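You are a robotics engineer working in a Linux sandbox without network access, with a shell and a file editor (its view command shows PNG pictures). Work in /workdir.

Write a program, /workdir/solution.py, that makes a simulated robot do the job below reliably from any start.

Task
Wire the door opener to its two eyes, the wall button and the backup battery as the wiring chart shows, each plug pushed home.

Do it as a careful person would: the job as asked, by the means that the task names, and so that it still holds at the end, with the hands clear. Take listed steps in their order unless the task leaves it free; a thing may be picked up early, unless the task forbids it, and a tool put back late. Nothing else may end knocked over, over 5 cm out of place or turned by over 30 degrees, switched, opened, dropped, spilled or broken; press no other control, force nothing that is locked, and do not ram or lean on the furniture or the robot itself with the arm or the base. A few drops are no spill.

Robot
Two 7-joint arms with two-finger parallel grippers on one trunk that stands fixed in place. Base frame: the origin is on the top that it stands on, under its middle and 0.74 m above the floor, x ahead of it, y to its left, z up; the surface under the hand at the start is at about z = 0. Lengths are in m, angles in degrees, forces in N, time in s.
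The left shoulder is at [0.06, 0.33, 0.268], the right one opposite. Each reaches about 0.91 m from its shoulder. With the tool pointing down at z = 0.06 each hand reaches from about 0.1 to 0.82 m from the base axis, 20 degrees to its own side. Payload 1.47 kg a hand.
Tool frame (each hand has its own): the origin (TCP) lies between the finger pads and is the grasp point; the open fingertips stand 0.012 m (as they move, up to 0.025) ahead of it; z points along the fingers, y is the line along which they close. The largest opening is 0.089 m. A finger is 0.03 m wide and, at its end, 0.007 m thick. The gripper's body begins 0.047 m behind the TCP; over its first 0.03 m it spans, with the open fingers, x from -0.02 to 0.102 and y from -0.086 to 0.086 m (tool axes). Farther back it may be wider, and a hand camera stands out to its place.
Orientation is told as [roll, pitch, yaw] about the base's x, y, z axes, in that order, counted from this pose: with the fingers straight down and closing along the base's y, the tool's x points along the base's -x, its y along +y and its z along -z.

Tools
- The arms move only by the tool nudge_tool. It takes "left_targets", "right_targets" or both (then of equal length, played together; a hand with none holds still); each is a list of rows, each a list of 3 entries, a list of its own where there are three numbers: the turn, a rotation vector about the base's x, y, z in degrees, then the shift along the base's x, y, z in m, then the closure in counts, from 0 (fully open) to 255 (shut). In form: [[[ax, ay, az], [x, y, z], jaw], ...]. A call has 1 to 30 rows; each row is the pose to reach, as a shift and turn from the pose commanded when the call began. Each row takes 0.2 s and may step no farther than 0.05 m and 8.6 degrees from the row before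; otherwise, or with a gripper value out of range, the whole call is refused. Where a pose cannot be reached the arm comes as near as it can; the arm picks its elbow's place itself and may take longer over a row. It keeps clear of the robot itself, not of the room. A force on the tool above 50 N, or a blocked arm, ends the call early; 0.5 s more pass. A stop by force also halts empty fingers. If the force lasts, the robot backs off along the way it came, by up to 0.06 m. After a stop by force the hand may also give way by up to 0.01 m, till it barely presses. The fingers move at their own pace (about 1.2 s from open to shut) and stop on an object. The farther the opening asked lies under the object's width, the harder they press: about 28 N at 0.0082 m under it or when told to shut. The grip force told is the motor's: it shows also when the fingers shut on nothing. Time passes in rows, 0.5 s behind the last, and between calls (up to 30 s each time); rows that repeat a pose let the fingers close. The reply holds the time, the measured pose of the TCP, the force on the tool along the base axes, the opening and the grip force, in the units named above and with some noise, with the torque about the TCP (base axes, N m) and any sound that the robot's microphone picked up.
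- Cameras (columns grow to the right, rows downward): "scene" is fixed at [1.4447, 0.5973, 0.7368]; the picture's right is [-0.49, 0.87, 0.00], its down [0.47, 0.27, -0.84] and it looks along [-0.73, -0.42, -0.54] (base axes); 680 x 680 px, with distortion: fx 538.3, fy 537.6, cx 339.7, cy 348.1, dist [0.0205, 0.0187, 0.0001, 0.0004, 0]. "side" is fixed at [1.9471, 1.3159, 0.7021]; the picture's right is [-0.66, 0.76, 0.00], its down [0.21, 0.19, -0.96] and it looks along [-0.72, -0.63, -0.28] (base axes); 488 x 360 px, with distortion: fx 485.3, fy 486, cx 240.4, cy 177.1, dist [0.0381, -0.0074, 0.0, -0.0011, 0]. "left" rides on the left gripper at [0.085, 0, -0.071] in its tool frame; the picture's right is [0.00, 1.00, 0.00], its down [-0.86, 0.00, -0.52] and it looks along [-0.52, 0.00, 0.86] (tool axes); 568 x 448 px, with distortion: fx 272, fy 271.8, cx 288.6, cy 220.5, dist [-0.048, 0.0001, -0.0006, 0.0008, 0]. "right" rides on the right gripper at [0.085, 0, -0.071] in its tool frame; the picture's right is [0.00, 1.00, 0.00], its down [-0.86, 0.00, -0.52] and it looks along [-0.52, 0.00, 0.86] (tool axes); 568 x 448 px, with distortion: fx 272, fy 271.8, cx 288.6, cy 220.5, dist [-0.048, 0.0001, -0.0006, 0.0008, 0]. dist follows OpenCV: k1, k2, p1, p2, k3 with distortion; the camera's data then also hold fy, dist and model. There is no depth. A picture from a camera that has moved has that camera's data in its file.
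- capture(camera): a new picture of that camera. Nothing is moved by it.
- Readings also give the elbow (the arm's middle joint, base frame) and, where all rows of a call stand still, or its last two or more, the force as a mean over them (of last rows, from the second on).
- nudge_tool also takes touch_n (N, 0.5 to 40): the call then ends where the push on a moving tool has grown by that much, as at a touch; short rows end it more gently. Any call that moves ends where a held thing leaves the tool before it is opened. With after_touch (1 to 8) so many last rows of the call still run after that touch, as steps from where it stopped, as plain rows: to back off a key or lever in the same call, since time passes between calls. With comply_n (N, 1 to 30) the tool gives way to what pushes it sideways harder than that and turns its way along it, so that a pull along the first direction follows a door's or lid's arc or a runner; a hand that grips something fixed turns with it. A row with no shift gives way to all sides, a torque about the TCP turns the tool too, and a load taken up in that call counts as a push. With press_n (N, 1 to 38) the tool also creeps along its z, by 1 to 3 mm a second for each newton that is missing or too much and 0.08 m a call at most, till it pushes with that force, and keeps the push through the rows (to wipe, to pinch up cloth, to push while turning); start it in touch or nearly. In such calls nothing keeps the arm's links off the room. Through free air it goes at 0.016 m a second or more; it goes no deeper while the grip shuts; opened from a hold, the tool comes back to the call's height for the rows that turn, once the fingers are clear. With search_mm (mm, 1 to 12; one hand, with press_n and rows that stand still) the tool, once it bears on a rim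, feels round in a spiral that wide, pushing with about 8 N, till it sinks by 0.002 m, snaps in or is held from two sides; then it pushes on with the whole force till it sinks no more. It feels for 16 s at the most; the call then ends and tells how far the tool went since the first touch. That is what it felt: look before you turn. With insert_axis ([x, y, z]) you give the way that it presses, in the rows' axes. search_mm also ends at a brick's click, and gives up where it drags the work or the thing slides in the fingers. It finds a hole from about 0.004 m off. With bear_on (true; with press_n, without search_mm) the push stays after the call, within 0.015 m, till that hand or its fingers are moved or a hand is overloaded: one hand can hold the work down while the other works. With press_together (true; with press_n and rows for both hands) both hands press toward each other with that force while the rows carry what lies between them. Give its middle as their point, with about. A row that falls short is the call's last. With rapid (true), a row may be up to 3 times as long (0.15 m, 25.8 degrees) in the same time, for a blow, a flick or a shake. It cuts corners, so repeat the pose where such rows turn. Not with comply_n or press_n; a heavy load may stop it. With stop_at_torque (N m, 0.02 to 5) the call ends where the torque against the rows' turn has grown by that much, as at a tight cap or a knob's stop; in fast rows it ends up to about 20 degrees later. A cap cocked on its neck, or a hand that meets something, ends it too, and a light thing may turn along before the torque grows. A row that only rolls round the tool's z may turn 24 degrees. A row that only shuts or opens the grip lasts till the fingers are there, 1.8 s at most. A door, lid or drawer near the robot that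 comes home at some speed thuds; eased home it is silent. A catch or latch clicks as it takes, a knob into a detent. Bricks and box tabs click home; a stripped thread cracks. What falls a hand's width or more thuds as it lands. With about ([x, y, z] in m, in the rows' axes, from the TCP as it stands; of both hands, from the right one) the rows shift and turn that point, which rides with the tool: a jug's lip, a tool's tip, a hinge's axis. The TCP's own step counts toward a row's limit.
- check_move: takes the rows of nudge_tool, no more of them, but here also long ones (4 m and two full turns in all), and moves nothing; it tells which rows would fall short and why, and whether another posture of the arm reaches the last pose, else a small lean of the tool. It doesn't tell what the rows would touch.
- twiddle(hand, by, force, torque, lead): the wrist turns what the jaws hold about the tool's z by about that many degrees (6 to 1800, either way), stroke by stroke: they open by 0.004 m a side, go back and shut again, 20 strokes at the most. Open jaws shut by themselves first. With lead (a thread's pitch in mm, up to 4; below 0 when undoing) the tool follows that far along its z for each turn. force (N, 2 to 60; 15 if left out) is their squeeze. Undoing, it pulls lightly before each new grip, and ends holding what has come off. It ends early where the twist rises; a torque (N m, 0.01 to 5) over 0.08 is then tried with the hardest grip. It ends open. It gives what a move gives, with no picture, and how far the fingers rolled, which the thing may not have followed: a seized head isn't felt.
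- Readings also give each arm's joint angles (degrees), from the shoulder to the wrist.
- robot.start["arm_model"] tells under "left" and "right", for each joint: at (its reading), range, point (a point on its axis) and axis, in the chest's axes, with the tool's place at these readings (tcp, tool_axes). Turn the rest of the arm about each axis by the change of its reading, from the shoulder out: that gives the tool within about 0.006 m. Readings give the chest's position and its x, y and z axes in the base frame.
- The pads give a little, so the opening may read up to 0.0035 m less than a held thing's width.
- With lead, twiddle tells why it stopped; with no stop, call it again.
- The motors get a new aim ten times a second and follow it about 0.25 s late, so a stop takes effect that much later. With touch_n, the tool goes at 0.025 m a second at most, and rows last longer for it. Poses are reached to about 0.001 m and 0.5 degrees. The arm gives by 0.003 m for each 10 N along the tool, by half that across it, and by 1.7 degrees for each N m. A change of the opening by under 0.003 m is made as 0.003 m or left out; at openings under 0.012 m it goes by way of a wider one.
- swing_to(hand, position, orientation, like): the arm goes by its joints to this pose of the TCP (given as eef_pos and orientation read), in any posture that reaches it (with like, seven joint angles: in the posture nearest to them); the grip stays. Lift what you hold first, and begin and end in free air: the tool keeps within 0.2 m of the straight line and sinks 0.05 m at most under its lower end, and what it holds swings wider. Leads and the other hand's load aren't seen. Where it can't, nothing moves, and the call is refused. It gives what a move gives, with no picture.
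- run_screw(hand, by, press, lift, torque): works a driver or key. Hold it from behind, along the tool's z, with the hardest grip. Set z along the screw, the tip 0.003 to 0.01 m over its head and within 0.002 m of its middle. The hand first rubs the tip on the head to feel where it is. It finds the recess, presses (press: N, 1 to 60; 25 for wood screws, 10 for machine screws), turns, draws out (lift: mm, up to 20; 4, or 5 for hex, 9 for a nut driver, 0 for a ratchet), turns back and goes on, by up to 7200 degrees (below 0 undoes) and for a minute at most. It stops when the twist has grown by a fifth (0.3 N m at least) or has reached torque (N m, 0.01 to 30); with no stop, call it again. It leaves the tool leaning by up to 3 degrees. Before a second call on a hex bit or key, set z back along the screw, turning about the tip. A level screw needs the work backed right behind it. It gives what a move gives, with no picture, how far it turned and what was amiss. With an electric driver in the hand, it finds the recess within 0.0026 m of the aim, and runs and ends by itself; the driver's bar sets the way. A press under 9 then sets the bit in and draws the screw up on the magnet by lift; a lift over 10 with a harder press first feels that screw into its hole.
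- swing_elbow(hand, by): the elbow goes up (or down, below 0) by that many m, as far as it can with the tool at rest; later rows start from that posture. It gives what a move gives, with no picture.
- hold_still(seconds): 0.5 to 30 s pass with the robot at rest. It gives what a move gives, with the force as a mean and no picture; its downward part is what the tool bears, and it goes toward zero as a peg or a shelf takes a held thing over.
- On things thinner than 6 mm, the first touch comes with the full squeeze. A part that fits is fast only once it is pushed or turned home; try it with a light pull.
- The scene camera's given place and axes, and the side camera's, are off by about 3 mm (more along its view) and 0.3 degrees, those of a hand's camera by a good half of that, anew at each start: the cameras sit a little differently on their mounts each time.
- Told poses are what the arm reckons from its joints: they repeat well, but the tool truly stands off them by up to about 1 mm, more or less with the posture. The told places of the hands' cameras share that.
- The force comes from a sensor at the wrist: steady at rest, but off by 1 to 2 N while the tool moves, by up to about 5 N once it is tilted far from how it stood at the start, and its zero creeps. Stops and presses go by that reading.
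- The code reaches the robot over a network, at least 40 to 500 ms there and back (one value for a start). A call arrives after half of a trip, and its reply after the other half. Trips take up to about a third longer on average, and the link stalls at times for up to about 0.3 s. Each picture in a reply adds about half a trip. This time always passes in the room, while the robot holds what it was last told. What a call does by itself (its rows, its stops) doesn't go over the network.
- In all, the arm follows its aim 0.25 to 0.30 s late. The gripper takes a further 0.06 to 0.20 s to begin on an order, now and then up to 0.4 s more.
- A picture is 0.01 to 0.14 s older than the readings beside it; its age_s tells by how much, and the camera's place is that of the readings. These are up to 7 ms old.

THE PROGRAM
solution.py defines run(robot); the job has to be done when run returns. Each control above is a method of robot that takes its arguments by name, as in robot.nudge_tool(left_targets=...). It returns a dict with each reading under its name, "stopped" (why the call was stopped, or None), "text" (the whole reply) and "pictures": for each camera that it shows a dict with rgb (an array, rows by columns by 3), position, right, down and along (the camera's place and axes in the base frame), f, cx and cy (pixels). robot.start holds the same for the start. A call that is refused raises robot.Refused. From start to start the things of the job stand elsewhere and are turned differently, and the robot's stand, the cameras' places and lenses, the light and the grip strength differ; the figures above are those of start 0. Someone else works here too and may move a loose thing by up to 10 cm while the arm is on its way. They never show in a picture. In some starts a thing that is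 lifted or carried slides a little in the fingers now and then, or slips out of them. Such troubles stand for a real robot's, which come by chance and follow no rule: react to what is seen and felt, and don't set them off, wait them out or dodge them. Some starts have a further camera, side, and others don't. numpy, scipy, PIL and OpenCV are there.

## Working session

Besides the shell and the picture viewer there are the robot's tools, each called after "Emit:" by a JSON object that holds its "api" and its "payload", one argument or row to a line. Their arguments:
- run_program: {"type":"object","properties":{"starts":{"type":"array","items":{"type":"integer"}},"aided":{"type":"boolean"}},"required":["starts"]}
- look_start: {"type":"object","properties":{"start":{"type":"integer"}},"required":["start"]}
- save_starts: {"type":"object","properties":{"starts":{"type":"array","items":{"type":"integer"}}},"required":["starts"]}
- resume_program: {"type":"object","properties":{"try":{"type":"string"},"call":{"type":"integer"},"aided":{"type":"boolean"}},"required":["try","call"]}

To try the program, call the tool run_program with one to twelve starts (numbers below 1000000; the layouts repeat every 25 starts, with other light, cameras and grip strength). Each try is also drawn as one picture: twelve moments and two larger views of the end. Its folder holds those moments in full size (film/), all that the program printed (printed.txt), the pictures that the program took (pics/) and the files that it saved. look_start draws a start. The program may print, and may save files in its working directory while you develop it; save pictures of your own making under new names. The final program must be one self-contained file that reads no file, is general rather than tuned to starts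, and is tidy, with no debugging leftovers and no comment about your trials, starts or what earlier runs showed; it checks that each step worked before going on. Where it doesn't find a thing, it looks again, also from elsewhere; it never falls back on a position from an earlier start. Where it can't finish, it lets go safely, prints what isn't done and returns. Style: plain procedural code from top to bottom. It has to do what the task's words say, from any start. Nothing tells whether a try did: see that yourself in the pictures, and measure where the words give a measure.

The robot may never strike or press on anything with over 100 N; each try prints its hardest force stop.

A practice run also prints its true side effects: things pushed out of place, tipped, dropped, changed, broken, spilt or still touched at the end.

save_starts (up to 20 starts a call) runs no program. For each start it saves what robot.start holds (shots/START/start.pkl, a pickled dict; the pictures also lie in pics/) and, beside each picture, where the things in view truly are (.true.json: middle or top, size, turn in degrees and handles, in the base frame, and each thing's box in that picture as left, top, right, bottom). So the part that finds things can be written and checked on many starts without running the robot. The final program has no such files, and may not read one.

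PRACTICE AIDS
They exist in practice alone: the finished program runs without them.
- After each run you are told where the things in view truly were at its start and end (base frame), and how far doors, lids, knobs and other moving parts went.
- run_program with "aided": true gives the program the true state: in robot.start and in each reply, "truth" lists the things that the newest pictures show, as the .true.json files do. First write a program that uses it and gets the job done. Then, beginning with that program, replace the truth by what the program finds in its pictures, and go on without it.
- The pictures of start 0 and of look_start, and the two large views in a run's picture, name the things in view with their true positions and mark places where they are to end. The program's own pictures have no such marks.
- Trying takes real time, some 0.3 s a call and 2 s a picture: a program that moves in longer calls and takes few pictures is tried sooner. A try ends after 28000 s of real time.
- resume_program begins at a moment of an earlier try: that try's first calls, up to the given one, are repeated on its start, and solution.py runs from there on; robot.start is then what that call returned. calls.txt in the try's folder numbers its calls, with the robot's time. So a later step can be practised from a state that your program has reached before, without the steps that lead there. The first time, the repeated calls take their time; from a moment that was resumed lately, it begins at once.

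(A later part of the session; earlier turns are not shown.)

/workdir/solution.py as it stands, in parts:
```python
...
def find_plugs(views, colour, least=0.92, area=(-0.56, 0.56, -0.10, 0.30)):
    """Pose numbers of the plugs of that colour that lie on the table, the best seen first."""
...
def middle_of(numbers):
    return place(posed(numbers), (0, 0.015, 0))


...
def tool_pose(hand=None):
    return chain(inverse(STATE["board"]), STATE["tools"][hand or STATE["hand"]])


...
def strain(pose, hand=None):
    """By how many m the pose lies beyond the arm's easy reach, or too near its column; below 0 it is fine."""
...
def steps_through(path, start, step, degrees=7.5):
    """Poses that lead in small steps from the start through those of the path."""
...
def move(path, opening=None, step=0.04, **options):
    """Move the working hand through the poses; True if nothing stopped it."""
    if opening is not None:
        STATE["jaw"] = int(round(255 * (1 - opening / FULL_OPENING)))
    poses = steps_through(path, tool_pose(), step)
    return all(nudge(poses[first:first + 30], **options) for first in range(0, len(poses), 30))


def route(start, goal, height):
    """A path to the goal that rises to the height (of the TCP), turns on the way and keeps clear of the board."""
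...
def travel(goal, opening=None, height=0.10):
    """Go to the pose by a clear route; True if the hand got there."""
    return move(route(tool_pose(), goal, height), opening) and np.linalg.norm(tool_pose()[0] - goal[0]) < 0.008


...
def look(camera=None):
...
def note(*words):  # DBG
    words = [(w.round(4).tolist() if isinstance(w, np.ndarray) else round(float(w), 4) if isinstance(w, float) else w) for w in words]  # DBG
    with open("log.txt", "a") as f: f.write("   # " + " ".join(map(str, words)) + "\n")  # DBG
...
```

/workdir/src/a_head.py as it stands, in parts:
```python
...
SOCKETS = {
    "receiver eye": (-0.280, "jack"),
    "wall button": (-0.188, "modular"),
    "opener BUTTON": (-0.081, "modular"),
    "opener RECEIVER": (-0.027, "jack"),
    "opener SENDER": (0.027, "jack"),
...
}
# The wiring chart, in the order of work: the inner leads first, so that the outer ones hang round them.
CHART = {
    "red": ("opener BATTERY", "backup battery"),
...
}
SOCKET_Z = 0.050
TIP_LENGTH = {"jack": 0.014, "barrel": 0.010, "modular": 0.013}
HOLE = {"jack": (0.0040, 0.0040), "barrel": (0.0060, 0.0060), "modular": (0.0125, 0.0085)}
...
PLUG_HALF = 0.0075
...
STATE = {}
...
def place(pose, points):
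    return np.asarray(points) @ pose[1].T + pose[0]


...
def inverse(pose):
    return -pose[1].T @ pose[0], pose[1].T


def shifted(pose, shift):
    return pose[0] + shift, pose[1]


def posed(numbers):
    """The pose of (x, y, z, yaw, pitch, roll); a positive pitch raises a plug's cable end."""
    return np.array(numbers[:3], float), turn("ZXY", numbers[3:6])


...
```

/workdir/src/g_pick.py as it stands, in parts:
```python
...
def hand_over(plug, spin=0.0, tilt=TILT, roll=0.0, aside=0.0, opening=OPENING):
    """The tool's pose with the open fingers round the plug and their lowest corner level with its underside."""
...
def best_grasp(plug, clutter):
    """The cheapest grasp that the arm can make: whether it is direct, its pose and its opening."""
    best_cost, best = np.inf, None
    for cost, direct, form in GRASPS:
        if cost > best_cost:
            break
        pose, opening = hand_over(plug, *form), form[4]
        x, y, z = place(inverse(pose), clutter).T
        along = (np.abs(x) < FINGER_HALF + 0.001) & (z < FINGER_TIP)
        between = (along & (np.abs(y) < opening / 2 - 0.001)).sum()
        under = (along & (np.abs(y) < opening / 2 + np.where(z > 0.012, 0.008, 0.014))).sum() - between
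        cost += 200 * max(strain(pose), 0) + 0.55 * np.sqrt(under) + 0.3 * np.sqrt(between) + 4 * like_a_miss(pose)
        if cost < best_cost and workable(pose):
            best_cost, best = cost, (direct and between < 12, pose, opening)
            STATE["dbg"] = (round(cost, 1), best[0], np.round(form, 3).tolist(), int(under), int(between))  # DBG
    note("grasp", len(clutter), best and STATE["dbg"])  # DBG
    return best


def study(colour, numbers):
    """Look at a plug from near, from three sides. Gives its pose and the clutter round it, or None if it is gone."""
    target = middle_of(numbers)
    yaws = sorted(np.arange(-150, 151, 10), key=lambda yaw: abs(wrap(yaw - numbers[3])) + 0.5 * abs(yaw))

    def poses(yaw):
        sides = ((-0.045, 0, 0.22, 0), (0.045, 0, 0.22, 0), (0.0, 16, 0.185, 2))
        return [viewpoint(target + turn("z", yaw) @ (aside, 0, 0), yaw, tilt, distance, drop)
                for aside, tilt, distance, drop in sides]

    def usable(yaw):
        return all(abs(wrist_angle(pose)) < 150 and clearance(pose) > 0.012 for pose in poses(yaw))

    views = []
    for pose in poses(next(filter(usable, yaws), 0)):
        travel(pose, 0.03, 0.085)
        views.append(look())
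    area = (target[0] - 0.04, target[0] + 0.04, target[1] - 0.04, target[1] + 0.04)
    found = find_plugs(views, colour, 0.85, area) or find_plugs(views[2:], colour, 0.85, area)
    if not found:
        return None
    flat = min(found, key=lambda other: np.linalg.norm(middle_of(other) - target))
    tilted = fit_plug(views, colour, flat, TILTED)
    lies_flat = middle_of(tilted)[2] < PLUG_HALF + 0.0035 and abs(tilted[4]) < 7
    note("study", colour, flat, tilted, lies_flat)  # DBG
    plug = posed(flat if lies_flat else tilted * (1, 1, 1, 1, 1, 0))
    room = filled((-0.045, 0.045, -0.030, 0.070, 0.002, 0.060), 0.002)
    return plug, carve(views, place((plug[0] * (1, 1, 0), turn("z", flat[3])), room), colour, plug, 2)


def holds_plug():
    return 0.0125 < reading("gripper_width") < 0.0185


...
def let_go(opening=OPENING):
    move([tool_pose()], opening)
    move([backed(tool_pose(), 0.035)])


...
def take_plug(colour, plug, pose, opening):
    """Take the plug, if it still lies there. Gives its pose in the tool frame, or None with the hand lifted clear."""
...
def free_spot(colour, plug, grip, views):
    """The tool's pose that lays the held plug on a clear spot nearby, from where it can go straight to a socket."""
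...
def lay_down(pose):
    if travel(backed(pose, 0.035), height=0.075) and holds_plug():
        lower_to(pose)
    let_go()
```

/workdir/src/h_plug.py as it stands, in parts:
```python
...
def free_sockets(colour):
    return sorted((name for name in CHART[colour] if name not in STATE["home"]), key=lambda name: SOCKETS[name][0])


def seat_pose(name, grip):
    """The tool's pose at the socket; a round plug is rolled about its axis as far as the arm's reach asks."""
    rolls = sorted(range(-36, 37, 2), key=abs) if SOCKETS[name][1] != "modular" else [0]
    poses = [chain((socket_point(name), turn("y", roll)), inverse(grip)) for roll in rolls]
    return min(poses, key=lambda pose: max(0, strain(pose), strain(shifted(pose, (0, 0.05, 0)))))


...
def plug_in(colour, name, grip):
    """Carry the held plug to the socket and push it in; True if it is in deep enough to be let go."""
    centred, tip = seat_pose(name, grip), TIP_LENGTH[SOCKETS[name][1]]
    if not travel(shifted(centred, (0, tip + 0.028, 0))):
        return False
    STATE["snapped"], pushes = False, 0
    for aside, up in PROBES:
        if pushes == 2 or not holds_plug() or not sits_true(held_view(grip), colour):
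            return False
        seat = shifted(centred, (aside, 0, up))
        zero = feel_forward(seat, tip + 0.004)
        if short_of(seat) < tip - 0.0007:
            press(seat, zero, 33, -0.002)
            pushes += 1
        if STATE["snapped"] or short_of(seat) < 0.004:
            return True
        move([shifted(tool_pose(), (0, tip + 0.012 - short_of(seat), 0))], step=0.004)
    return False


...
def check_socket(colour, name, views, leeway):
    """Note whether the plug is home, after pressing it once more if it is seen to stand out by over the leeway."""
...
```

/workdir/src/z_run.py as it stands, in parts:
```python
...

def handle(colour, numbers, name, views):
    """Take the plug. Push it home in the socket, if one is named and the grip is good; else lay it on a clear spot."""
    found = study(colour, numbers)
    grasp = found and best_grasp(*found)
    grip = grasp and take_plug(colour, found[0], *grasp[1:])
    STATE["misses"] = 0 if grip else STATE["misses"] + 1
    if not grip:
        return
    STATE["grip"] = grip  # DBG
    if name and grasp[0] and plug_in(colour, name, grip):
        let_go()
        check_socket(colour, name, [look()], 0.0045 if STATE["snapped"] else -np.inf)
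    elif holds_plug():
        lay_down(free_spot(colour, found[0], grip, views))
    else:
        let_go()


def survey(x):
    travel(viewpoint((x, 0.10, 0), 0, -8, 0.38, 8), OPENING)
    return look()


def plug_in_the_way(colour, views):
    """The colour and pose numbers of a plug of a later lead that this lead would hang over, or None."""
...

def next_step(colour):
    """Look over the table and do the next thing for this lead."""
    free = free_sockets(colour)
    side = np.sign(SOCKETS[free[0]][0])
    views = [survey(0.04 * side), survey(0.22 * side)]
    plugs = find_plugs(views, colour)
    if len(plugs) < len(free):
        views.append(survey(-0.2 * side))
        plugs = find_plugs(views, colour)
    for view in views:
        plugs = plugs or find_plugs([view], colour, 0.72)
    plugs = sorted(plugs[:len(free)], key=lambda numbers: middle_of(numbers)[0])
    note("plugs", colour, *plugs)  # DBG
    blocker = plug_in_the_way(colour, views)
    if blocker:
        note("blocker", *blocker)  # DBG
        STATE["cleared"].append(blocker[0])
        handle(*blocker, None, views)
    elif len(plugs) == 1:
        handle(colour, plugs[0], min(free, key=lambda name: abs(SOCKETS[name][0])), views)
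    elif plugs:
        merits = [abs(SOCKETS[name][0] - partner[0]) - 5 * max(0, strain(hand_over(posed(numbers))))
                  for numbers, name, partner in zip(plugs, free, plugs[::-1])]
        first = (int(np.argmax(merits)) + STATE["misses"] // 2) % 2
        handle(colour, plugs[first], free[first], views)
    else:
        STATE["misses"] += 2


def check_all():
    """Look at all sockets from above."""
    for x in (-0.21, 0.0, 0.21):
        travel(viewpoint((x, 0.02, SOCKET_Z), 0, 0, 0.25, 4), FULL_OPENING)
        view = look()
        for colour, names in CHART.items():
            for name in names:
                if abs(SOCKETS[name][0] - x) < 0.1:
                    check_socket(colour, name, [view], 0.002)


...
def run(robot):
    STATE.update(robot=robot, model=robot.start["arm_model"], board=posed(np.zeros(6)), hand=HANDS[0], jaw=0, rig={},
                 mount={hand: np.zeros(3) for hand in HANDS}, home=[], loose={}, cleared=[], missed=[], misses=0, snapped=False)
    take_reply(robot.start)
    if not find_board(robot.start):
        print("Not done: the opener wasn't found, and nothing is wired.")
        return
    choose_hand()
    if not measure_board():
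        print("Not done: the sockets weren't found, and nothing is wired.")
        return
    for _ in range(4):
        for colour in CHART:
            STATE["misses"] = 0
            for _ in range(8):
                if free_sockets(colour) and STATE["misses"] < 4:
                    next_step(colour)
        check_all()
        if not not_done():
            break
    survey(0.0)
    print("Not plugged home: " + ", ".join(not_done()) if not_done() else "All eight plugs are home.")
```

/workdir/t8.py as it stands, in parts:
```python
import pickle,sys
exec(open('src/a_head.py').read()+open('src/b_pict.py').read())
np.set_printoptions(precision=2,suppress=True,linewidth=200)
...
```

View /workdir/v/a.png

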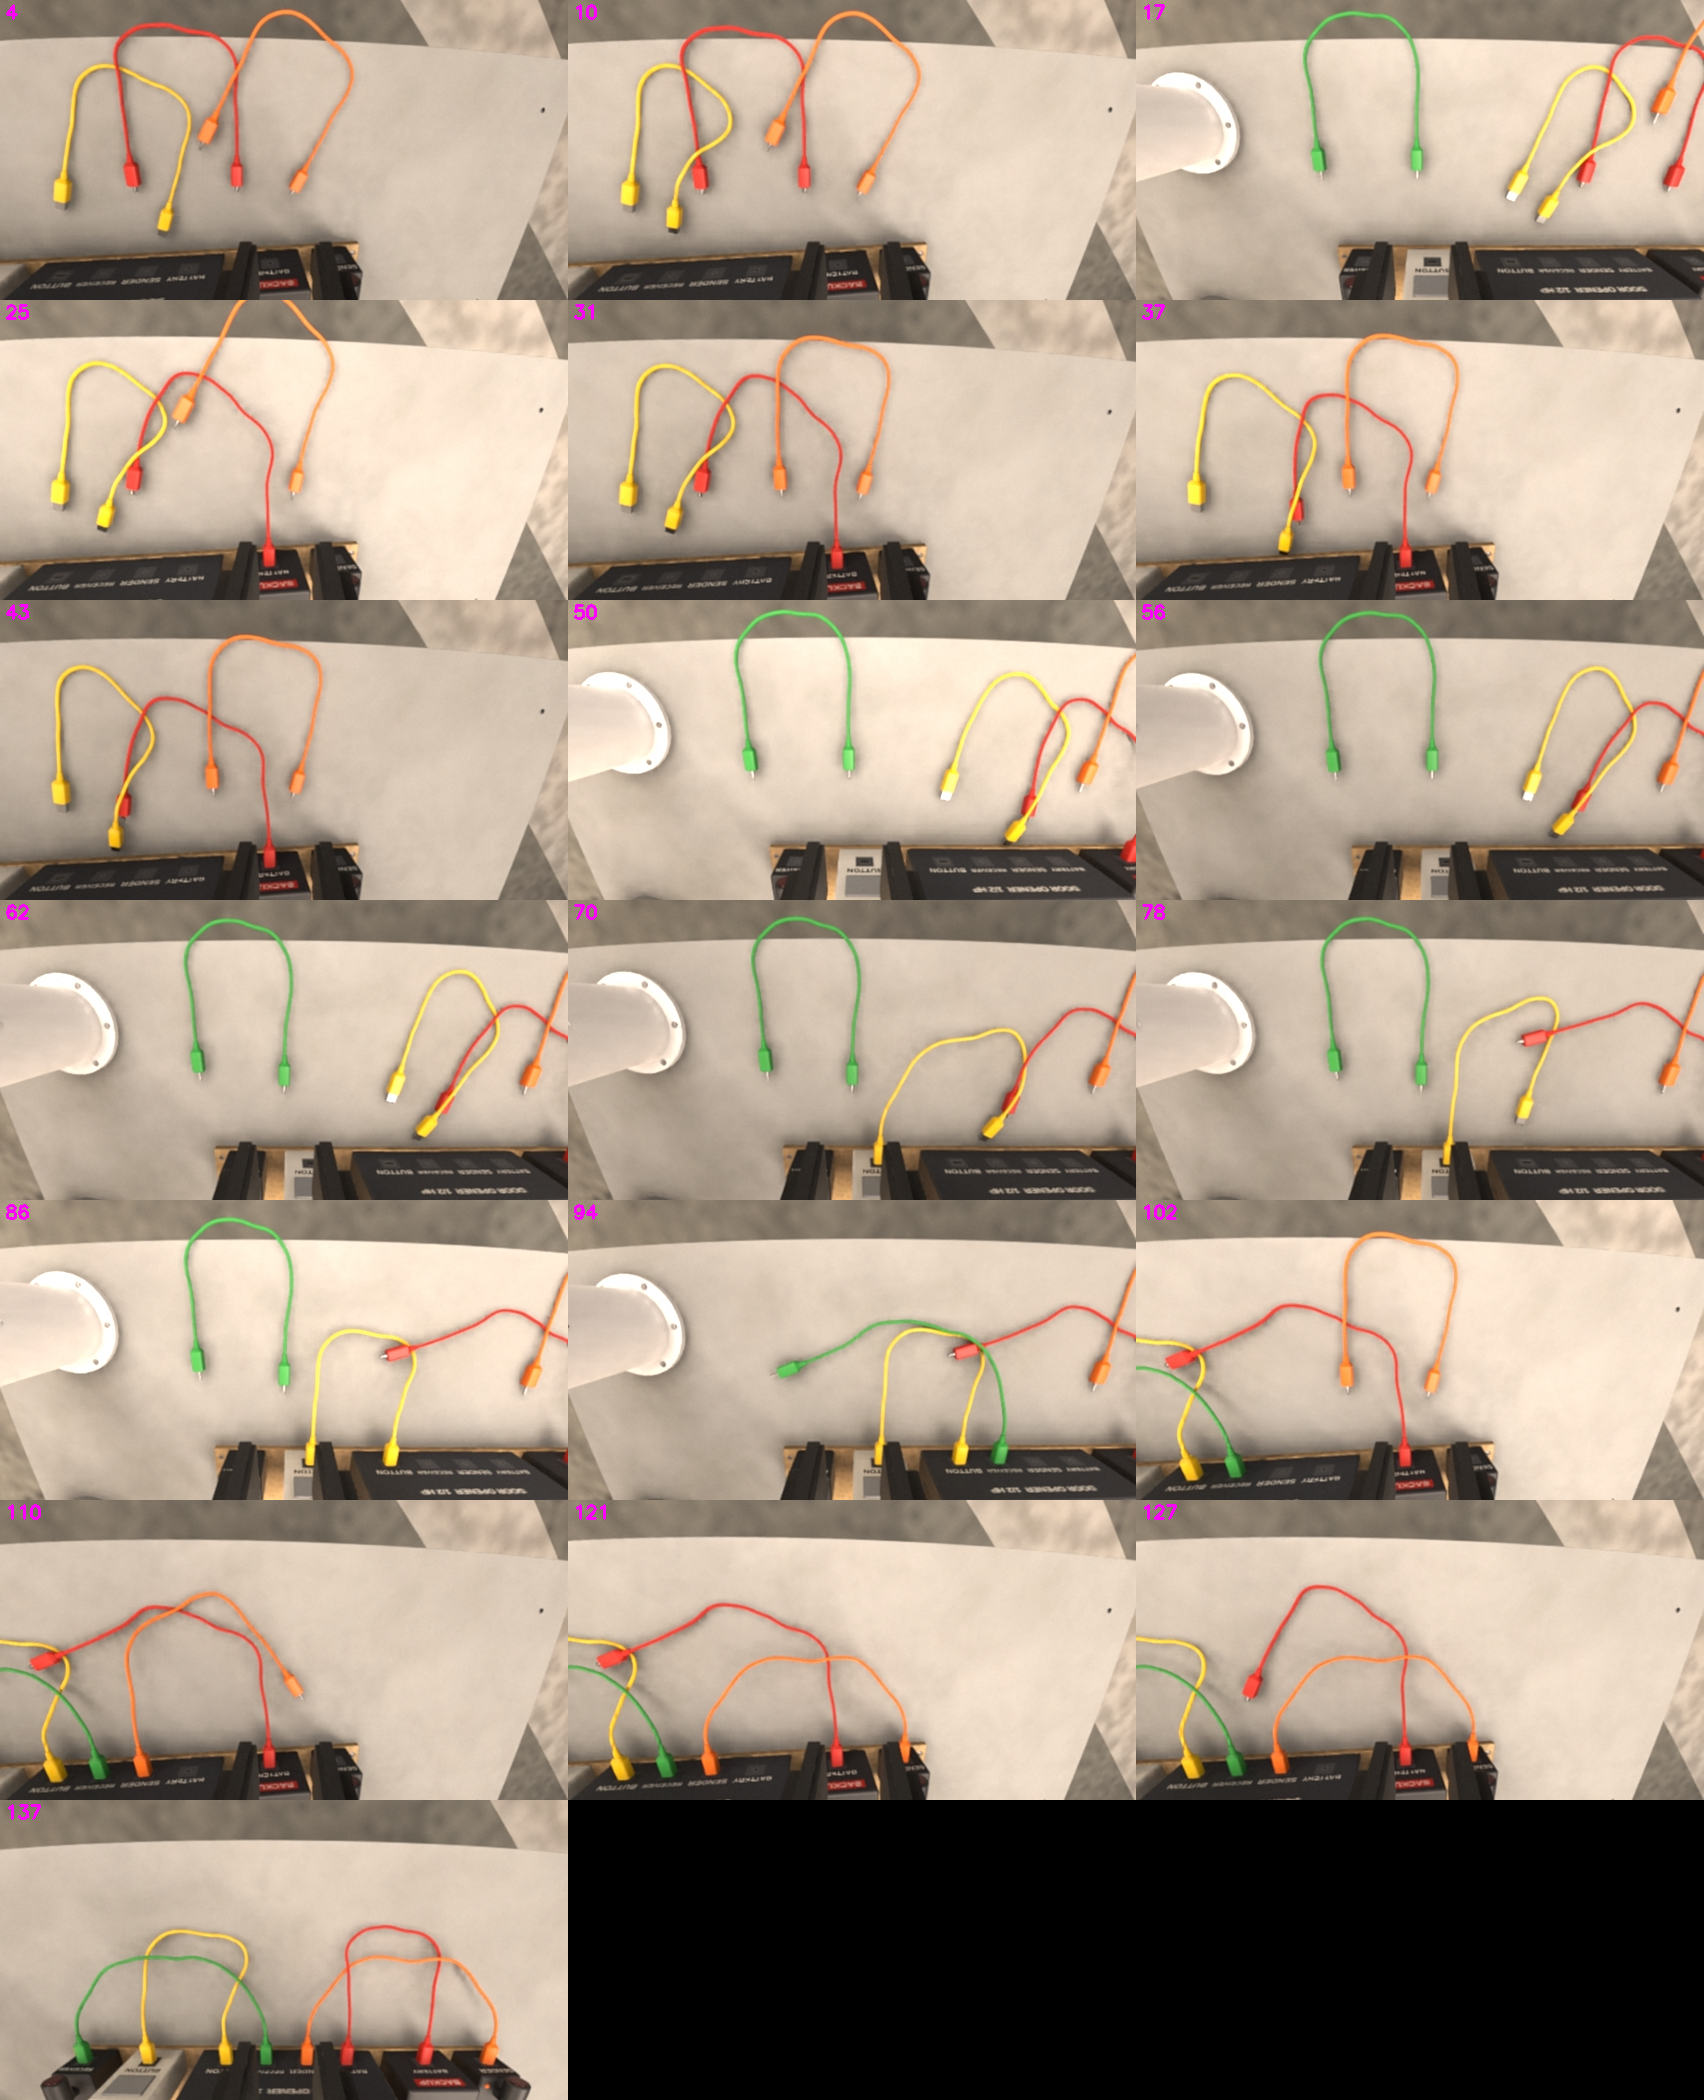

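```bash
cd /workdir && python - <<'E'
import re
def sub(f,a,b):
    s=open(f).read(); assert s.count(a)==1,(f,a,s.count(a)); open(f,'w').write(s.replace(a,b))
sub('src/g_pick.py','''    lies_flat = middle_of(tilted)[2] < PLUG_HALF + 0.0035 and abs(tilted[4]) < 7''','''    lies_flat = middle_of(tilted)[2] < PLUG_HALF + 0.0035 and -7 < tilted[4] < 4''')
sub('src/g_pick.py','''(direct and between < 12, pose, opening)''','''(direct and (between < 12 or STATE["round"] > 1), pose, opening)''')
sub('src/a_head.py','''# The wiring chart, in the order of work: the inner leads first, so that the outer ones hang round them.
''','''# The wiring chart. The inner leads come first, so that the outer ones hang round them.
''')
sub('src/a_head.py','''SOCKET_Z = 0.050
''','''# The order of work: a lead that gave trouble gets a second turn once its neighbour is out of the way.
TURNS = ("red", "yellow", "red", "green", "yellow", "orange")
SOCKET_Z = 0.050
''')
s=open('src/z_run.py').read()
a=s.index('def handle'); b=s.index('def survey')
s=s[:a]+'''def handle(colour, numbers, name, views):
    """Take the plug. Push it home in the socket, if one is named and the grip is good; else lay it on a clear spot."""
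    found = study(colour, numbers)
    grasp = found and best_grasp(*found)
    grip = grasp and take_plug(colour, found[0], *grasp[1:])
    if not grip:
        return
    STATE["grip"] = grip  # DBG
    if name and grasp[0] and plug_in(colour, name, grip) or not holds_plug():
        let_go()
        if name:
            check_socket(colour, name, [look()], 0.0045 if STATE["snapped"] else -np.inf)
    else:
        lay_down(free_spot(colour, found[0], grip, views))


'''+s[b:]
a=s.index('def next_step'); b=s.index('def check_all')
s=s[:a]+'''def look_for_plugs(colour):
    """Look over the table. Gives the lead's loose plugs, from left to right, and the views."""
    free = free_sockets(colour)
    side = np.sign(SOCKETS[free[0]][0])
    views = [survey(0.04 * side), survey(0.22 * side)]
    plugs = find_plugs(views, colour)
    if len(plugs) < len(free):
        views.append(survey(-0.2 * side))
        plugs = find_plugs(views, colour)
    for view in views:
        plugs = plugs or find_plugs([view], colour, 0.72)
    note("plugs", colour, *plugs[:len(free)])  # DBG
    return sorted(plugs[:len(free)], key=lambda numbers: middle_of(numbers)[0]), views


def pair_up(plugs, free, setbacks):
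    """The plug to take next and its socket; of two plugs, the other one gets a chance after some setbacks."""
    if len(plugs) == 1:
        return plugs[0], min(free, key=lambda name: abs(SOCKETS[name][0]))
    merits = [abs(SOCKETS[name][0] - partner[0]) - 5 * max(0, strain(hand_over(posed(numbers))))
              for numbers, name, partner in zip(plugs, free, plugs[::-1])]
    first = (int(np.argmax(merits)) + setbacks // 2) % 2
    return plugs[first], free[first]


def wire(colour):
    """Work on a lead till both its plugs are home or the setbacks add up."""
    setbacks = 0
    while free_sockets(colour) and setbacks < 3:
        free = free_sockets(colour)
        plugs, views = look_for_plugs(colour)
        blocker = plug_in_the_way(colour, views)
        if blocker:
            note("blocker", *blocker)  # DBG
            STATE["cleared"].append(blocker[0])
            handle(*blocker, None, views)
        elif plugs:
            handle(colour, *pair_up(plugs, free, setbacks), views)
            setbacks = setbacks + 1 if free_sockets(colour) == free else 0
        else:
            setbacks += 2


'''+s[b:]
s=s.replace('''missed=[], misses=0, snapped=False)''','''missed=[], snapped=False)''')
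a=s.index('    for _ in range(4):'); b=s.index('        check_all()\n        if not not_done')
s=s[:a]+'''    for count in range(1, 6):
        STATE["round"] = count
        for colour in TURNS:
            wire(colour)
'''+s[b:]
open('src/z_run.py','w').write(s)
sub('src/h_plug.py','''    if not travel(shifted(centred, (0, tip + 0.028, 0))):
        return False
    STATE["snapped"], pushes = False, 0
''','''    STATE["snapped"], pushes = False, 0
    if not travel(shifted(centred, (0, tip + 0.028, 0))):
        return False
''')
E
cat > faults.py <<'E'


_plug_in = plug_in
DROPPED = []
def plug_in(colour, name, grip):
    if name not in DROPPED:
        DROPPED.append(name)
        centred, tip = seat_pose(name, grip), TIP_LENGTH[SOCKETS[name][1]]
        path = steps_through(route(tool_pose(), shifted(centred, (0, tip + 0.028, 0)), 0.10), tool_pose(), 0.04)
        rng = np.random.default_rng(int(abs(tool_pose()[0][0]) * 1e6))
        cut = int(rng.integers(2, len(path) + 1))
        STATE["snapped"] = False
        move(path[:cut])
        note("FAULT drop", colour, name, cut, len(path))
        move([tool_pose()], 0.024)
        move([tool_pose()], 0.0)
        look()
        note("FAULT lies", [((place(inverse(STATE['board']),t['centre'])*1e3).round(1).tolist(),t['yaw'],t['tilt']) for t in STATE['truth'] or [] if t['name'] == colour + ' plug'])
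        return False
    return _plug_in(colour, name, grip)
E
./build.sh && cat faults.py >> solution.py
```

```text
1221 solution.py
```

Emit:
{"api": "run_program", "payload": {
  "starts": [1,2,3,7,9,13],
  "aided": true
}}

```text
start 1: the program ran to its end; ended at 637 s after 569 calls; force stops 0; side effects: none; picture: runs/018_start1/film.png
truly, at the start (base frame, m): orange lead middle [0.818, 0.373, 0.003]; orange plug middle [0.899, 0.274, 0.008], turned -171.0 degrees; orange plug middle [0.77, 0.254, 0.008], turned -171.0 degrees; red lead middle [0.656, 0.327, 0.003]; red plug middle [0.721, 0.22, 0.008], turned 180.0 degrees; red plug middle [0.591, 0.22, 0.008], turned -180.0 degrees; yellow lead middle [0.473, 0.339, 0.003]; yellow plug middle [0.532, 0.226, 0.008], turned 177.0 degrees; yellow plug middle [0.402, 0.233, 0.008], turned 177.0 degrees; green lead middle [0.272, 0.357, 0.003]; green plug middle [0.364, 0.269, 0.008], turned -164.0 degrees; green plug middle [0.239, 0.234, 0.008], turned -164.0 degrees
truly, at the end (base frame, m): orange lead middle [0.72, 0.26, 0.032]; orange plug middle [0.846, 0.169, 0.05], turned 180.0 degrees; orange plug middle [0.593, 0.168, 0.05], turned 180.0 degrees; red lead middle [0.699, 0.274, 0.024]; red plug middle [0.754, 0.17, 0.05], turned 180.0 degrees; red plug middle [0.647, 0.17, 0.05], turned -180.0 degrees; yellow lead middle [0.402, 0.26, 0.028]; yellow plug middle [0.484, 0.168, 0.05], turned -180.0 degrees; yellow plug middle [0.377, 0.169, 0.05], turned -180.0 degrees; green lead middle [0.405, 0.257, 0.028]; green plug middle [0.538, 0.167, 0.05], turned -179.0 degrees; green plug middle [0.286, 0.169, 0.05], turned -180.0 degrees
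All eight plugs are home.

start 2: the program ran to its end; ended at 683 s after 562 calls; force stops 0; side effects: none; picture: runs/018_start2/film.png
truly, at the start (base frame, m): orange lead middle [0.734, 0.346, 0.004]; orange plug middle [0.791, 0.237, 0.008], turned 175.0 degrees; orange plug middle [0.66, 0.235, 0.008], turned 174.0 degrees; red lead middle [0.656, 0.327, 0.003]; red plug middle [0.721, 0.22, 0.008], turned 180.0 degrees; red plug middle [0.591, 0.22, 0.008], turned -180.0 degrees; yellow lead middle [0.441, 0.378, 0.003]; yellow plug middle [0.541, 0.3, 0.008], turned -159.0 degrees; yellow plug middle [0.42, 0.252, 0.008], turned -159.0 degrees; green lead middle [0.248, 0.33, 0.003]; green plug middle [0.31, 0.219, 0.008], turned 178.0 degrees; green plug middle [0.18, 0.223, 0.008], turned 178.0 degrees
truly, at the end (base frame, m): orange lead middle [0.719, 0.26, 0.035]; orange plug middle [0.846, 0.167, 0.05], turned -180.0 degrees; orange plug middle [0.593, 0.168, 0.05], turned -180.0 degrees; red lead middle [0.712, 0.27, 0.027]; red plug middle [0.754, 0.171, 0.049], turned 179.0 degrees; red plug middle [0.646, 0.17, 0.05], turned -179.0 degrees; yellow lead middle [0.431, 0.274, 0.024]; yellow plug middle [0.485, 0.168, 0.05], turned 180.0 degrees; yellow plug middle [0.377, 0.169, 0.05], turned -180.0 degrees; green lead middle [0.412, 0.259, 0.032]; green plug middle [0.539, 0.167, 0.05], turned -180.0 degrees; green plug middle [0.286, 0.168, 0.05], turned -180.0 degrees
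All eight plugs are home.

start 3: the program ran to its end; ended at 720 s after 609 calls; force stops 0; side effects: none; picture: runs/018_start3/film.png
truly, at the start (base frame, m): orange lead middle [0.825, 0.379, 0.003]; orange plug middle [0.907, 0.282, 0.008], turned -170.0 degrees; orange plug middle [0.779, 0.26, 0.008], turned -170.0 degrees; red lead middle [0.529, 0.382, 0.004]; red plug middle [0.603, 0.269, 0.008], turned -172.0 degrees; red plug middle [0.465, 0.281, 0.008], turned -177.0 degrees; yellow lead middle [0.472, 0.329, 0.003]; yellow plug middle [0.544, 0.224, 0.008], turned -176.0 degrees; yellow plug middle [0.414, 0.216, 0.008], turned -176.0 degrees; green lead middle [0.259, 0.391, 0.003]; green plug middle [0.357, 0.309, 0.008], turned -161.0 degrees; green plug middle [0.234, 0.266, 0.008], turned -161.0 degrees
truly, at the end (base frame, m): orange lead middle [0.719, 0.259, 0.03]; orange plug middle [0.846, 0.167, 0.05], turned -180.0 degrees; orange plug middle [0.593, 0.167, 0.05], turned 180.0 degrees; red lead middle [0.7, 0.274, 0.024]; red plug middle [0.754, 0.17, 0.05], turned 180.0 degrees; red plug middle [0.647, 0.17, 0.05], turned -180.0 degrees; yellow lead middle [0.418, 0.269, 0.027]; yellow plug middle [0.485, 0.168, 0.05], turned 179.0 degrees; yellow plug middle [0.377, 0.168, 0.05], turned -178.0 degrees; green lead middle [0.412, 0.258, 0.028]; green plug middle [0.538, 0.168, 0.05], turned -179.0 degrees; green plug middle [0.286, 0.168, 0.05], turned 180.0 degrees
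All eight plugs are home.

start 7: the program ran to its end; ended at 1000 s after 876 calls; force stops 1, the hardest at 72 N; side effects: none; picture: runs/018_start7/film.png
truly, at the start (base frame, m): orange lead middle [0.795, 0.348, 0.003]; orange plug middle [0.794, 0.221, 0.008], turned 149.0 degrees; orange plug middle [0.683, 0.287, 0.008], turned 149.0 degrees; red lead middle [0.57, 0.361, 0.004]; red plug middle [0.608, 0.241, 0.008], turned 166.0 degrees; red plug middle [0.482, 0.271, 0.008], turned 166.0 degrees; yellow lead middle [0.476, 0.327, 0.003]; yellow plug middle [0.541, 0.218, 0.008], turned 180.0 degrees; yellow plug middle [0.411, 0.218, 0.008], turned -180.0 degrees; green lead middle [0.215, 0.364, 0.003]; green plug middle [0.327, 0.303, 0.008], turned -150.0 degrees; green plug middle [0.215, 0.237, 0.008], turned -150.0 degrees
truly, at the end (base frame, m): orange lead middle [0.711, 0.257, 0.014]; orange plug middle [0.876, 0.179, 0.008], turned -130.0 degrees; orange plug middle [0.593, 0.167, 0.05], turned 180.0 degrees; red lead middle [0.688, 0.267, 0.025]; red plug middle [0.754, 0.17, 0.05], turned 180.0 degrees; red plug middle [0.647, 0.17, 0.05], turned 180.0 degrees; yellow lead middle [0.402, 0.259, 0.028]; yellow plug middle [0.484, 0.168, 0.05], turned -180.0 degrees; yellow plug middle [0.377, 0.168, 0.05], turned -180.0 degrees; green lead middle [0.405, 0.257, 0.027]; green plug middle [0.538, 0.167, 0.05], turned -179.0 degrees; green plug middle [0.286, 0.168, 0.049], turned 180.0 degrees
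Not plugged home: sender eye

start 9: the program ran to its end; ended at 697 s after 588 calls; force stops 0; side effects: none; picture: runs/018_start9/film.png
truly, at the start (base frame, m): orange lead middle [0.825, 0.358, 0.003]; orange plug middle [0.903, 0.257, 0.008], turned -173.0 degrees; orange plug middle [0.774, 0.241, 0.008], turned -173.0 degrees; red lead middle [0.656, 0.327, 0.003]; red plug middle [0.721, 0.22, 0.008], turned 180.0 degrees; red plug middle [0.591, 0.22, 0.008], turned -180.0 degrees; yellow lead middle [0.476, 0.327, 0.003]; yellow plug middle [0.541, 0.218, 0.008], turned 180.0 degrees; yellow plug middle [0.411, 0.218, 0.008], turned -180.0 degrees; green lead middle [0.255, 0.377, 0.003]; green plug middle [0.354, 0.297, 0.008], turned -160.0 degrees; green plug middle [0.232, 0.252, 0.008], turned -160.0 degrees
truly, at the end (base frame, m): orange lead middle [0.719, 0.26, 0.032]; orange plug middle [0.845, 0.168, 0.05], turned -179.0 degrees; orange plug middle [0.593, 0.167, 0.05], turned 180.0 degrees; red lead middle [0.7, 0.274, 0.024]; red plug middle [0.754, 0.17, 0.05], turned -180.0 degrees; red plug middle [0.647, 0.171, 0.05], turned -180.0 degrees; yellow lead middle [0.402, 0.259, 0.028]; yellow plug middle [0.485, 0.168, 0.05], turned -180.0 degrees; yellow plug middle [0.377, 0.168, 0.05], turned -180.0 degrees; green lead middle [0.405, 0.258, 0.028]; green plug middle [0.538, 0.168, 0.05], turned -179.0 degrees; green plug middle [0.286, 0.168, 0.05], turned 180.0 degrees
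All eight plugs are home.

start 13: the program ran to its end; ended at 849 s after 739 calls; force stops 4, the hardest at 63 N; side effects: none; picture: runs/018_start13/film.png
truly, at the start (base frame, m): orange lead middle [0.683, -0.104, 0.003]; orange plug middle [0.591, -0.192, 0.008], turned 103.0 degrees; orange plug middle [0.562, -0.065, 0.008], turned 103.0 degrees; red lead middle [0.595, -0.032, 0.004]; red plug middle [0.565, -0.154, 0.008], turned 135.0 degrees; red plug middle [0.473, -0.062, 0.008], turned 135.0 degrees; yellow lead middle [0.484, 0.127, 0.003]; yellow plug middle [0.472, 0.001, 0.008], turned 144.0 degrees; yellow plug middle [0.367, 0.078, 0.008], turned 144.0 degrees; green lead middle [0.231, 0.279, 0.003]; green plug middle [0.27, 0.158, 0.008], turned 167.0 degrees; green plug middle [0.143, 0.186, 0.008], turned 167.0 degrees
truly, at the end (base frame, m): orange lead middle [0.592, -0.125, 0.03]; orange plug middle [0.617, -0.279, 0.05], turned 135.0 degrees; orange plug middle [0.438, -0.101, 0.05], turned 134.0 degrees; red lead middle [0.589, -0.102, 0.024]; red plug middle [0.553, -0.213, 0.05], turned 135.0 degrees; red plug middle [0.477, -0.137, 0.05], turned 135.0 degrees; yellow lead middle [0.333, 0.101, 0.033]; yellow plug middle [0.362, -0.023, 0.05], turned 138.0 degrees; yellow plug middle [0.286, 0.052, 0.05], turned 137.0 degrees; green lead middle [0.372, 0.093, 0.03]; green plug middle [0.399, -0.062, 0.05], turned 136.0 degrees; green plug middle [0.22, 0.116, 0.05], turned 135.0 degrees
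All eight plugs are home.
```

```bash
cd /workdir && ./sm 018; grep -h "FAULT lies" runs/018_start*/log.txt | cut -c1-150 | head -60; echo; ./lg 018_start7 | tail -n +1 | grep -n "FAULT drop" 
```

```text
018_start1 snaps=8 aims=8 touches=24 spots=4 studies=20 looks=20 refused=0 other= 3 heard: thud  | All eight plugs are home.
018_start13 snaps=8 aims=8 touches=33 spots=9 studies=28 looks=28 refused=0 other= 1 heard: thud 1 heard: thud stops so far  | All eight plugs are home.
018_start2 snaps=8 aims=8 touches=22 spots=3 studies=19 looks=19 refused=0 other= 4 heard: thud 1 heard: thud stopped in row  | All eight plugs are home.
018_start3 snaps=8 aims=8 touches=26 spots=5 studies=21 looks=21 refused=0 other= 3 heard: thud  | All eight plugs are home.
018_start7 snaps=7 aims=13 touches=33 spots=9 studies=32 looks=32 refused=0 other= 4 heard: thud 1 heard: thud stops so far  | Not plugged home: sender eye
018_start9 snaps=8 aims=8 touches=26 spots=5 studies=21 looks=21 refused=0 other= 1 heard: thud  | All eight plugs are home.
   # FAULT lies [([190.5, 43.5, 8.0], -178.0, 90), ([26.5, 62.5, 8.0], 170.0, 90)]
   # FAULT lies [([188.5, 13.5, 50.0], -180.0, 90), ([99.5, 37.5, 8.0], -169.0, 90)]
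   # FAULT lies [([-34.5, 69.5, 8.0], -174.0, 90), ([-191.5, 43.6, 8.0], 178.0, 90)]
   # FAULT lies [([-67.5, 39.5, 8.0], -179.0, 90), ([-187.5, 12.6, 50.0], 180.0, 90)]
   # FAULT lies [([-110.5, 64.5, 8.0], -167.0, 90), ([-321.5, 75.6, 8.0], 158.0, 90)]
   # FAULT lies [([-26.5, 10.5, 50.0], -180.0, 90), ([-240.5, 32.6, 8.0], 156.0, 90)]
   # FAULT lies [([324.5, 111.5, 8.0], -116.0, 90), ([24.5, 39.5, 8.0], 156.0, 90)]
   # FAULT lies [([296.5, 40.5, 8.0], -150.0, 90), ([5.5, 83.5, 8.0], 131.0, 90)]
   # FAULT lies [([190.4, 42.7, 8.0], 139.0, 90), ([27.1, 61.9, 8.0], 127.0, 90)]
   # FAULT lies [([188.9, 13.0, 50.0], 134.0, 90), ([96.3, 26.5, 8.0], 145.0, 90)]
   # FAULT lies [([-19.6, 107.2, 8.0], 144.0, 90), ([-151.8, 71.2, 8.0], 141.0, 90)]
   # FAULT lies [([-59.9, 42.9, 8.0], 142.0, 90), ([-187.2, 11.8, 50.0], 135.0, 90)]
   # FAULT lies [([-231.0, 60.0, 8.0], 168.0, 90), ([-381.0, 6.3, 8.0], 156.0, 90)]
   # FAULT lies [([-26.7, 11.0, 50.0], 135.0, 91), ([-199.2, 35.2, 8.0], 124.0, 90)]
   # FAULT lies [([261.1, 59.6, 8.0], 157.0, 90), ([45.4, 43.5, 10.0], 121.0, 77)]
   # FAULT lies [([261.8, 49.0, 8.0], 154.0, 90), ([46.1, 42.8, 10.0], 120.0, 77)]
   # FAULT lies [([190.7, 40.1, 8.0], -175.0, 90), ([25.8, 62.5, 8.0], 178.0, 90)]
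   # FAULT lies [([188.6, 14.1, 50.0], 180.0, 90), ([80.7, 30.4, 8.0], -169.0, 90)]
   # FAULT lies [([-24.0, 143.6, 8.0], -159.0, 90), ([-158.2, 76.0, 8.0], -166.0, 90)]
   # FAULT lies [([-33.1, 99.7, 8.0], -150.0, 90), ([-188.4, 13.1, 50.0], -180.0, 90)]
   # FAULT lies [([-252.3, 49.3, 8.0], -180.0, 90), ([-385.2, 67.6, 8.0], 178.0, 90)]
   # FAULT lies [([-26.4, 10.6, 50.0], -180.0, 90), ([-246.3, 54.2, 8.0], 147.0, 90)]
   # FAULT lies [([224.8, 79.0, 8.0], -176.0, 90), ([96.8, 68.3, 8.0], -170.0, 87)]
   # FAULT lies [([230.8, 70.9, 8.0], 173.0, 90), ([130.8, 63.2, 8.0], -174.0, 88)]
   # FAULT lies [([220.8, 57.1, 8.0], -144.0, 90), ([-86.3, 119.9, 8.0], 124.0, 88)]
   # FAULT lies [([188.8, 15.1, 50.0], -180.0, 90), ([90.8, 35.1, 8.0], -171.0, 90)]
   # FAULT lies [([-21.2, 69.0, 8.0], -175.0, 90), ([-173.2, 44.9, 8.0], 177.0, 90)]
   # FAULT lies [([-36.2, 39.0, 8.0], -168.0, 90), ([-187.2, 12.9, 50.0], -180.0, 90)]
   # FAULT lies [([-94.2, 70.9, 8.0], -175.0, 89), ([-322.3, 107.8, 8.0], 139.0, 90)]
   # FAULT lies [([335.7, 122.2, 8.0], -119.0, 90), ([38.8, 35.0, 9.0], 162.0, 81)]
   # FAULT lies [([295.8, 70.2, 8.0], -126.0, 90), ([27.8, 12.0, 50.0], 180.0, 90)]
   # FAULT lies [([-26.2, 13.0, 50.0], -180.0, 89), ([-231.2, 23.8, 8.0], 155.0, 90)]
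   # FAULT lies [([127.3, 55.9, 8.0], -176.0, 90), ([-79.0, 113.8, 8.0], 147.0, 89)]
   # FAULT lies [([189.5, 17.2, 50.0], 180.0, 90), ([-39.9, 98.0, 9.0], 131.0, 87)]
   # FAULT lies [([-28.7, 66.1, 8.0], -171.0, 90), ([-187.6, 46.2, 8.0], 179.0, 90)]
   # FAULT lies [([-37.6, 45.0, 8.0], -168.0, 90), ([-186.5, 13.2, 49.0], 180.0, 92)]
   # FAULT lies [([-24.6, 39.1, 8.0], -155.0, 90), ([-315.8, 81.5, 8.0], 124.0, 90)]
   # FAULT lies [([-25.5, 13.1, 50.0], -180.0, 90), ([-232.6, 34.0, 8.0], 159.0, 90)]
   # FAULT lies [([227.3, 66.4, 8.0], -179.0, 90), ([80.3, 51.6, 11.0], 179.0, 74)]
   # FAULT lies [([287.4, 35.7, 8.0], -175.0, 90), ([38.0, 112.4, 10.0], 136.0, 77)]
   # FAULT lies [([189.8, 40.7, 8.0], -176.0, 90), ([26.8, 62.8, 8.0], 171.0, 90)]
   # FAULT lies [([188.8, 13.7, 50.0], -180.0, 90), ([38.8, 30.8, 8.0], 169.0, 90)]
   # FAULT lies [([-25.2, 60.9, 8.0], -173.0, 90), ([-189.2, 42.0, 8.0], 175.0, 90)]
   # FAULT lies [([-94.2, 39.9, 8.0], 171.0, 90), ([-187.2, 12.0, 50.0], 180.0, 90)]
   # FAULT lies [([-22.2, 25.9, 8.0], -156.0, 90), ([-314.1, 95.1, 8.0], 121.0, 90)]
   # FAULT lies [([-26.2, 11.9, 50.0], -180.0, 90), ([-254.2, 47.0, 8.0], 147.0, 90)]
   # FAULT lies [([335.9, 98.6, 8.0], -154.0, 90), ([135.8, 56.7, 8.0], 174.0, 90)]
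   # FAULT lies [([262.8, 52.7, 8.0], -141.0, 90), ([27.8, 10.8, 50.0], 180.0, 90)]

48:   # FAULT drop red backup battery 5 8
111:   # FAULT drop red opener BATTERY 4 11
195:   # FAULT drop yellow wall button 4 5
255:   # FAULT drop yellow opener BUTTON 2 5
313:   # FAULT drop green opener RECEIVER 10 10
403:   # FAULT drop green receiver eye 10 11
486:   # FAULT drop orange opener SENDER 6 8
528:   # FAULT drop orange sender eye 4 5
```

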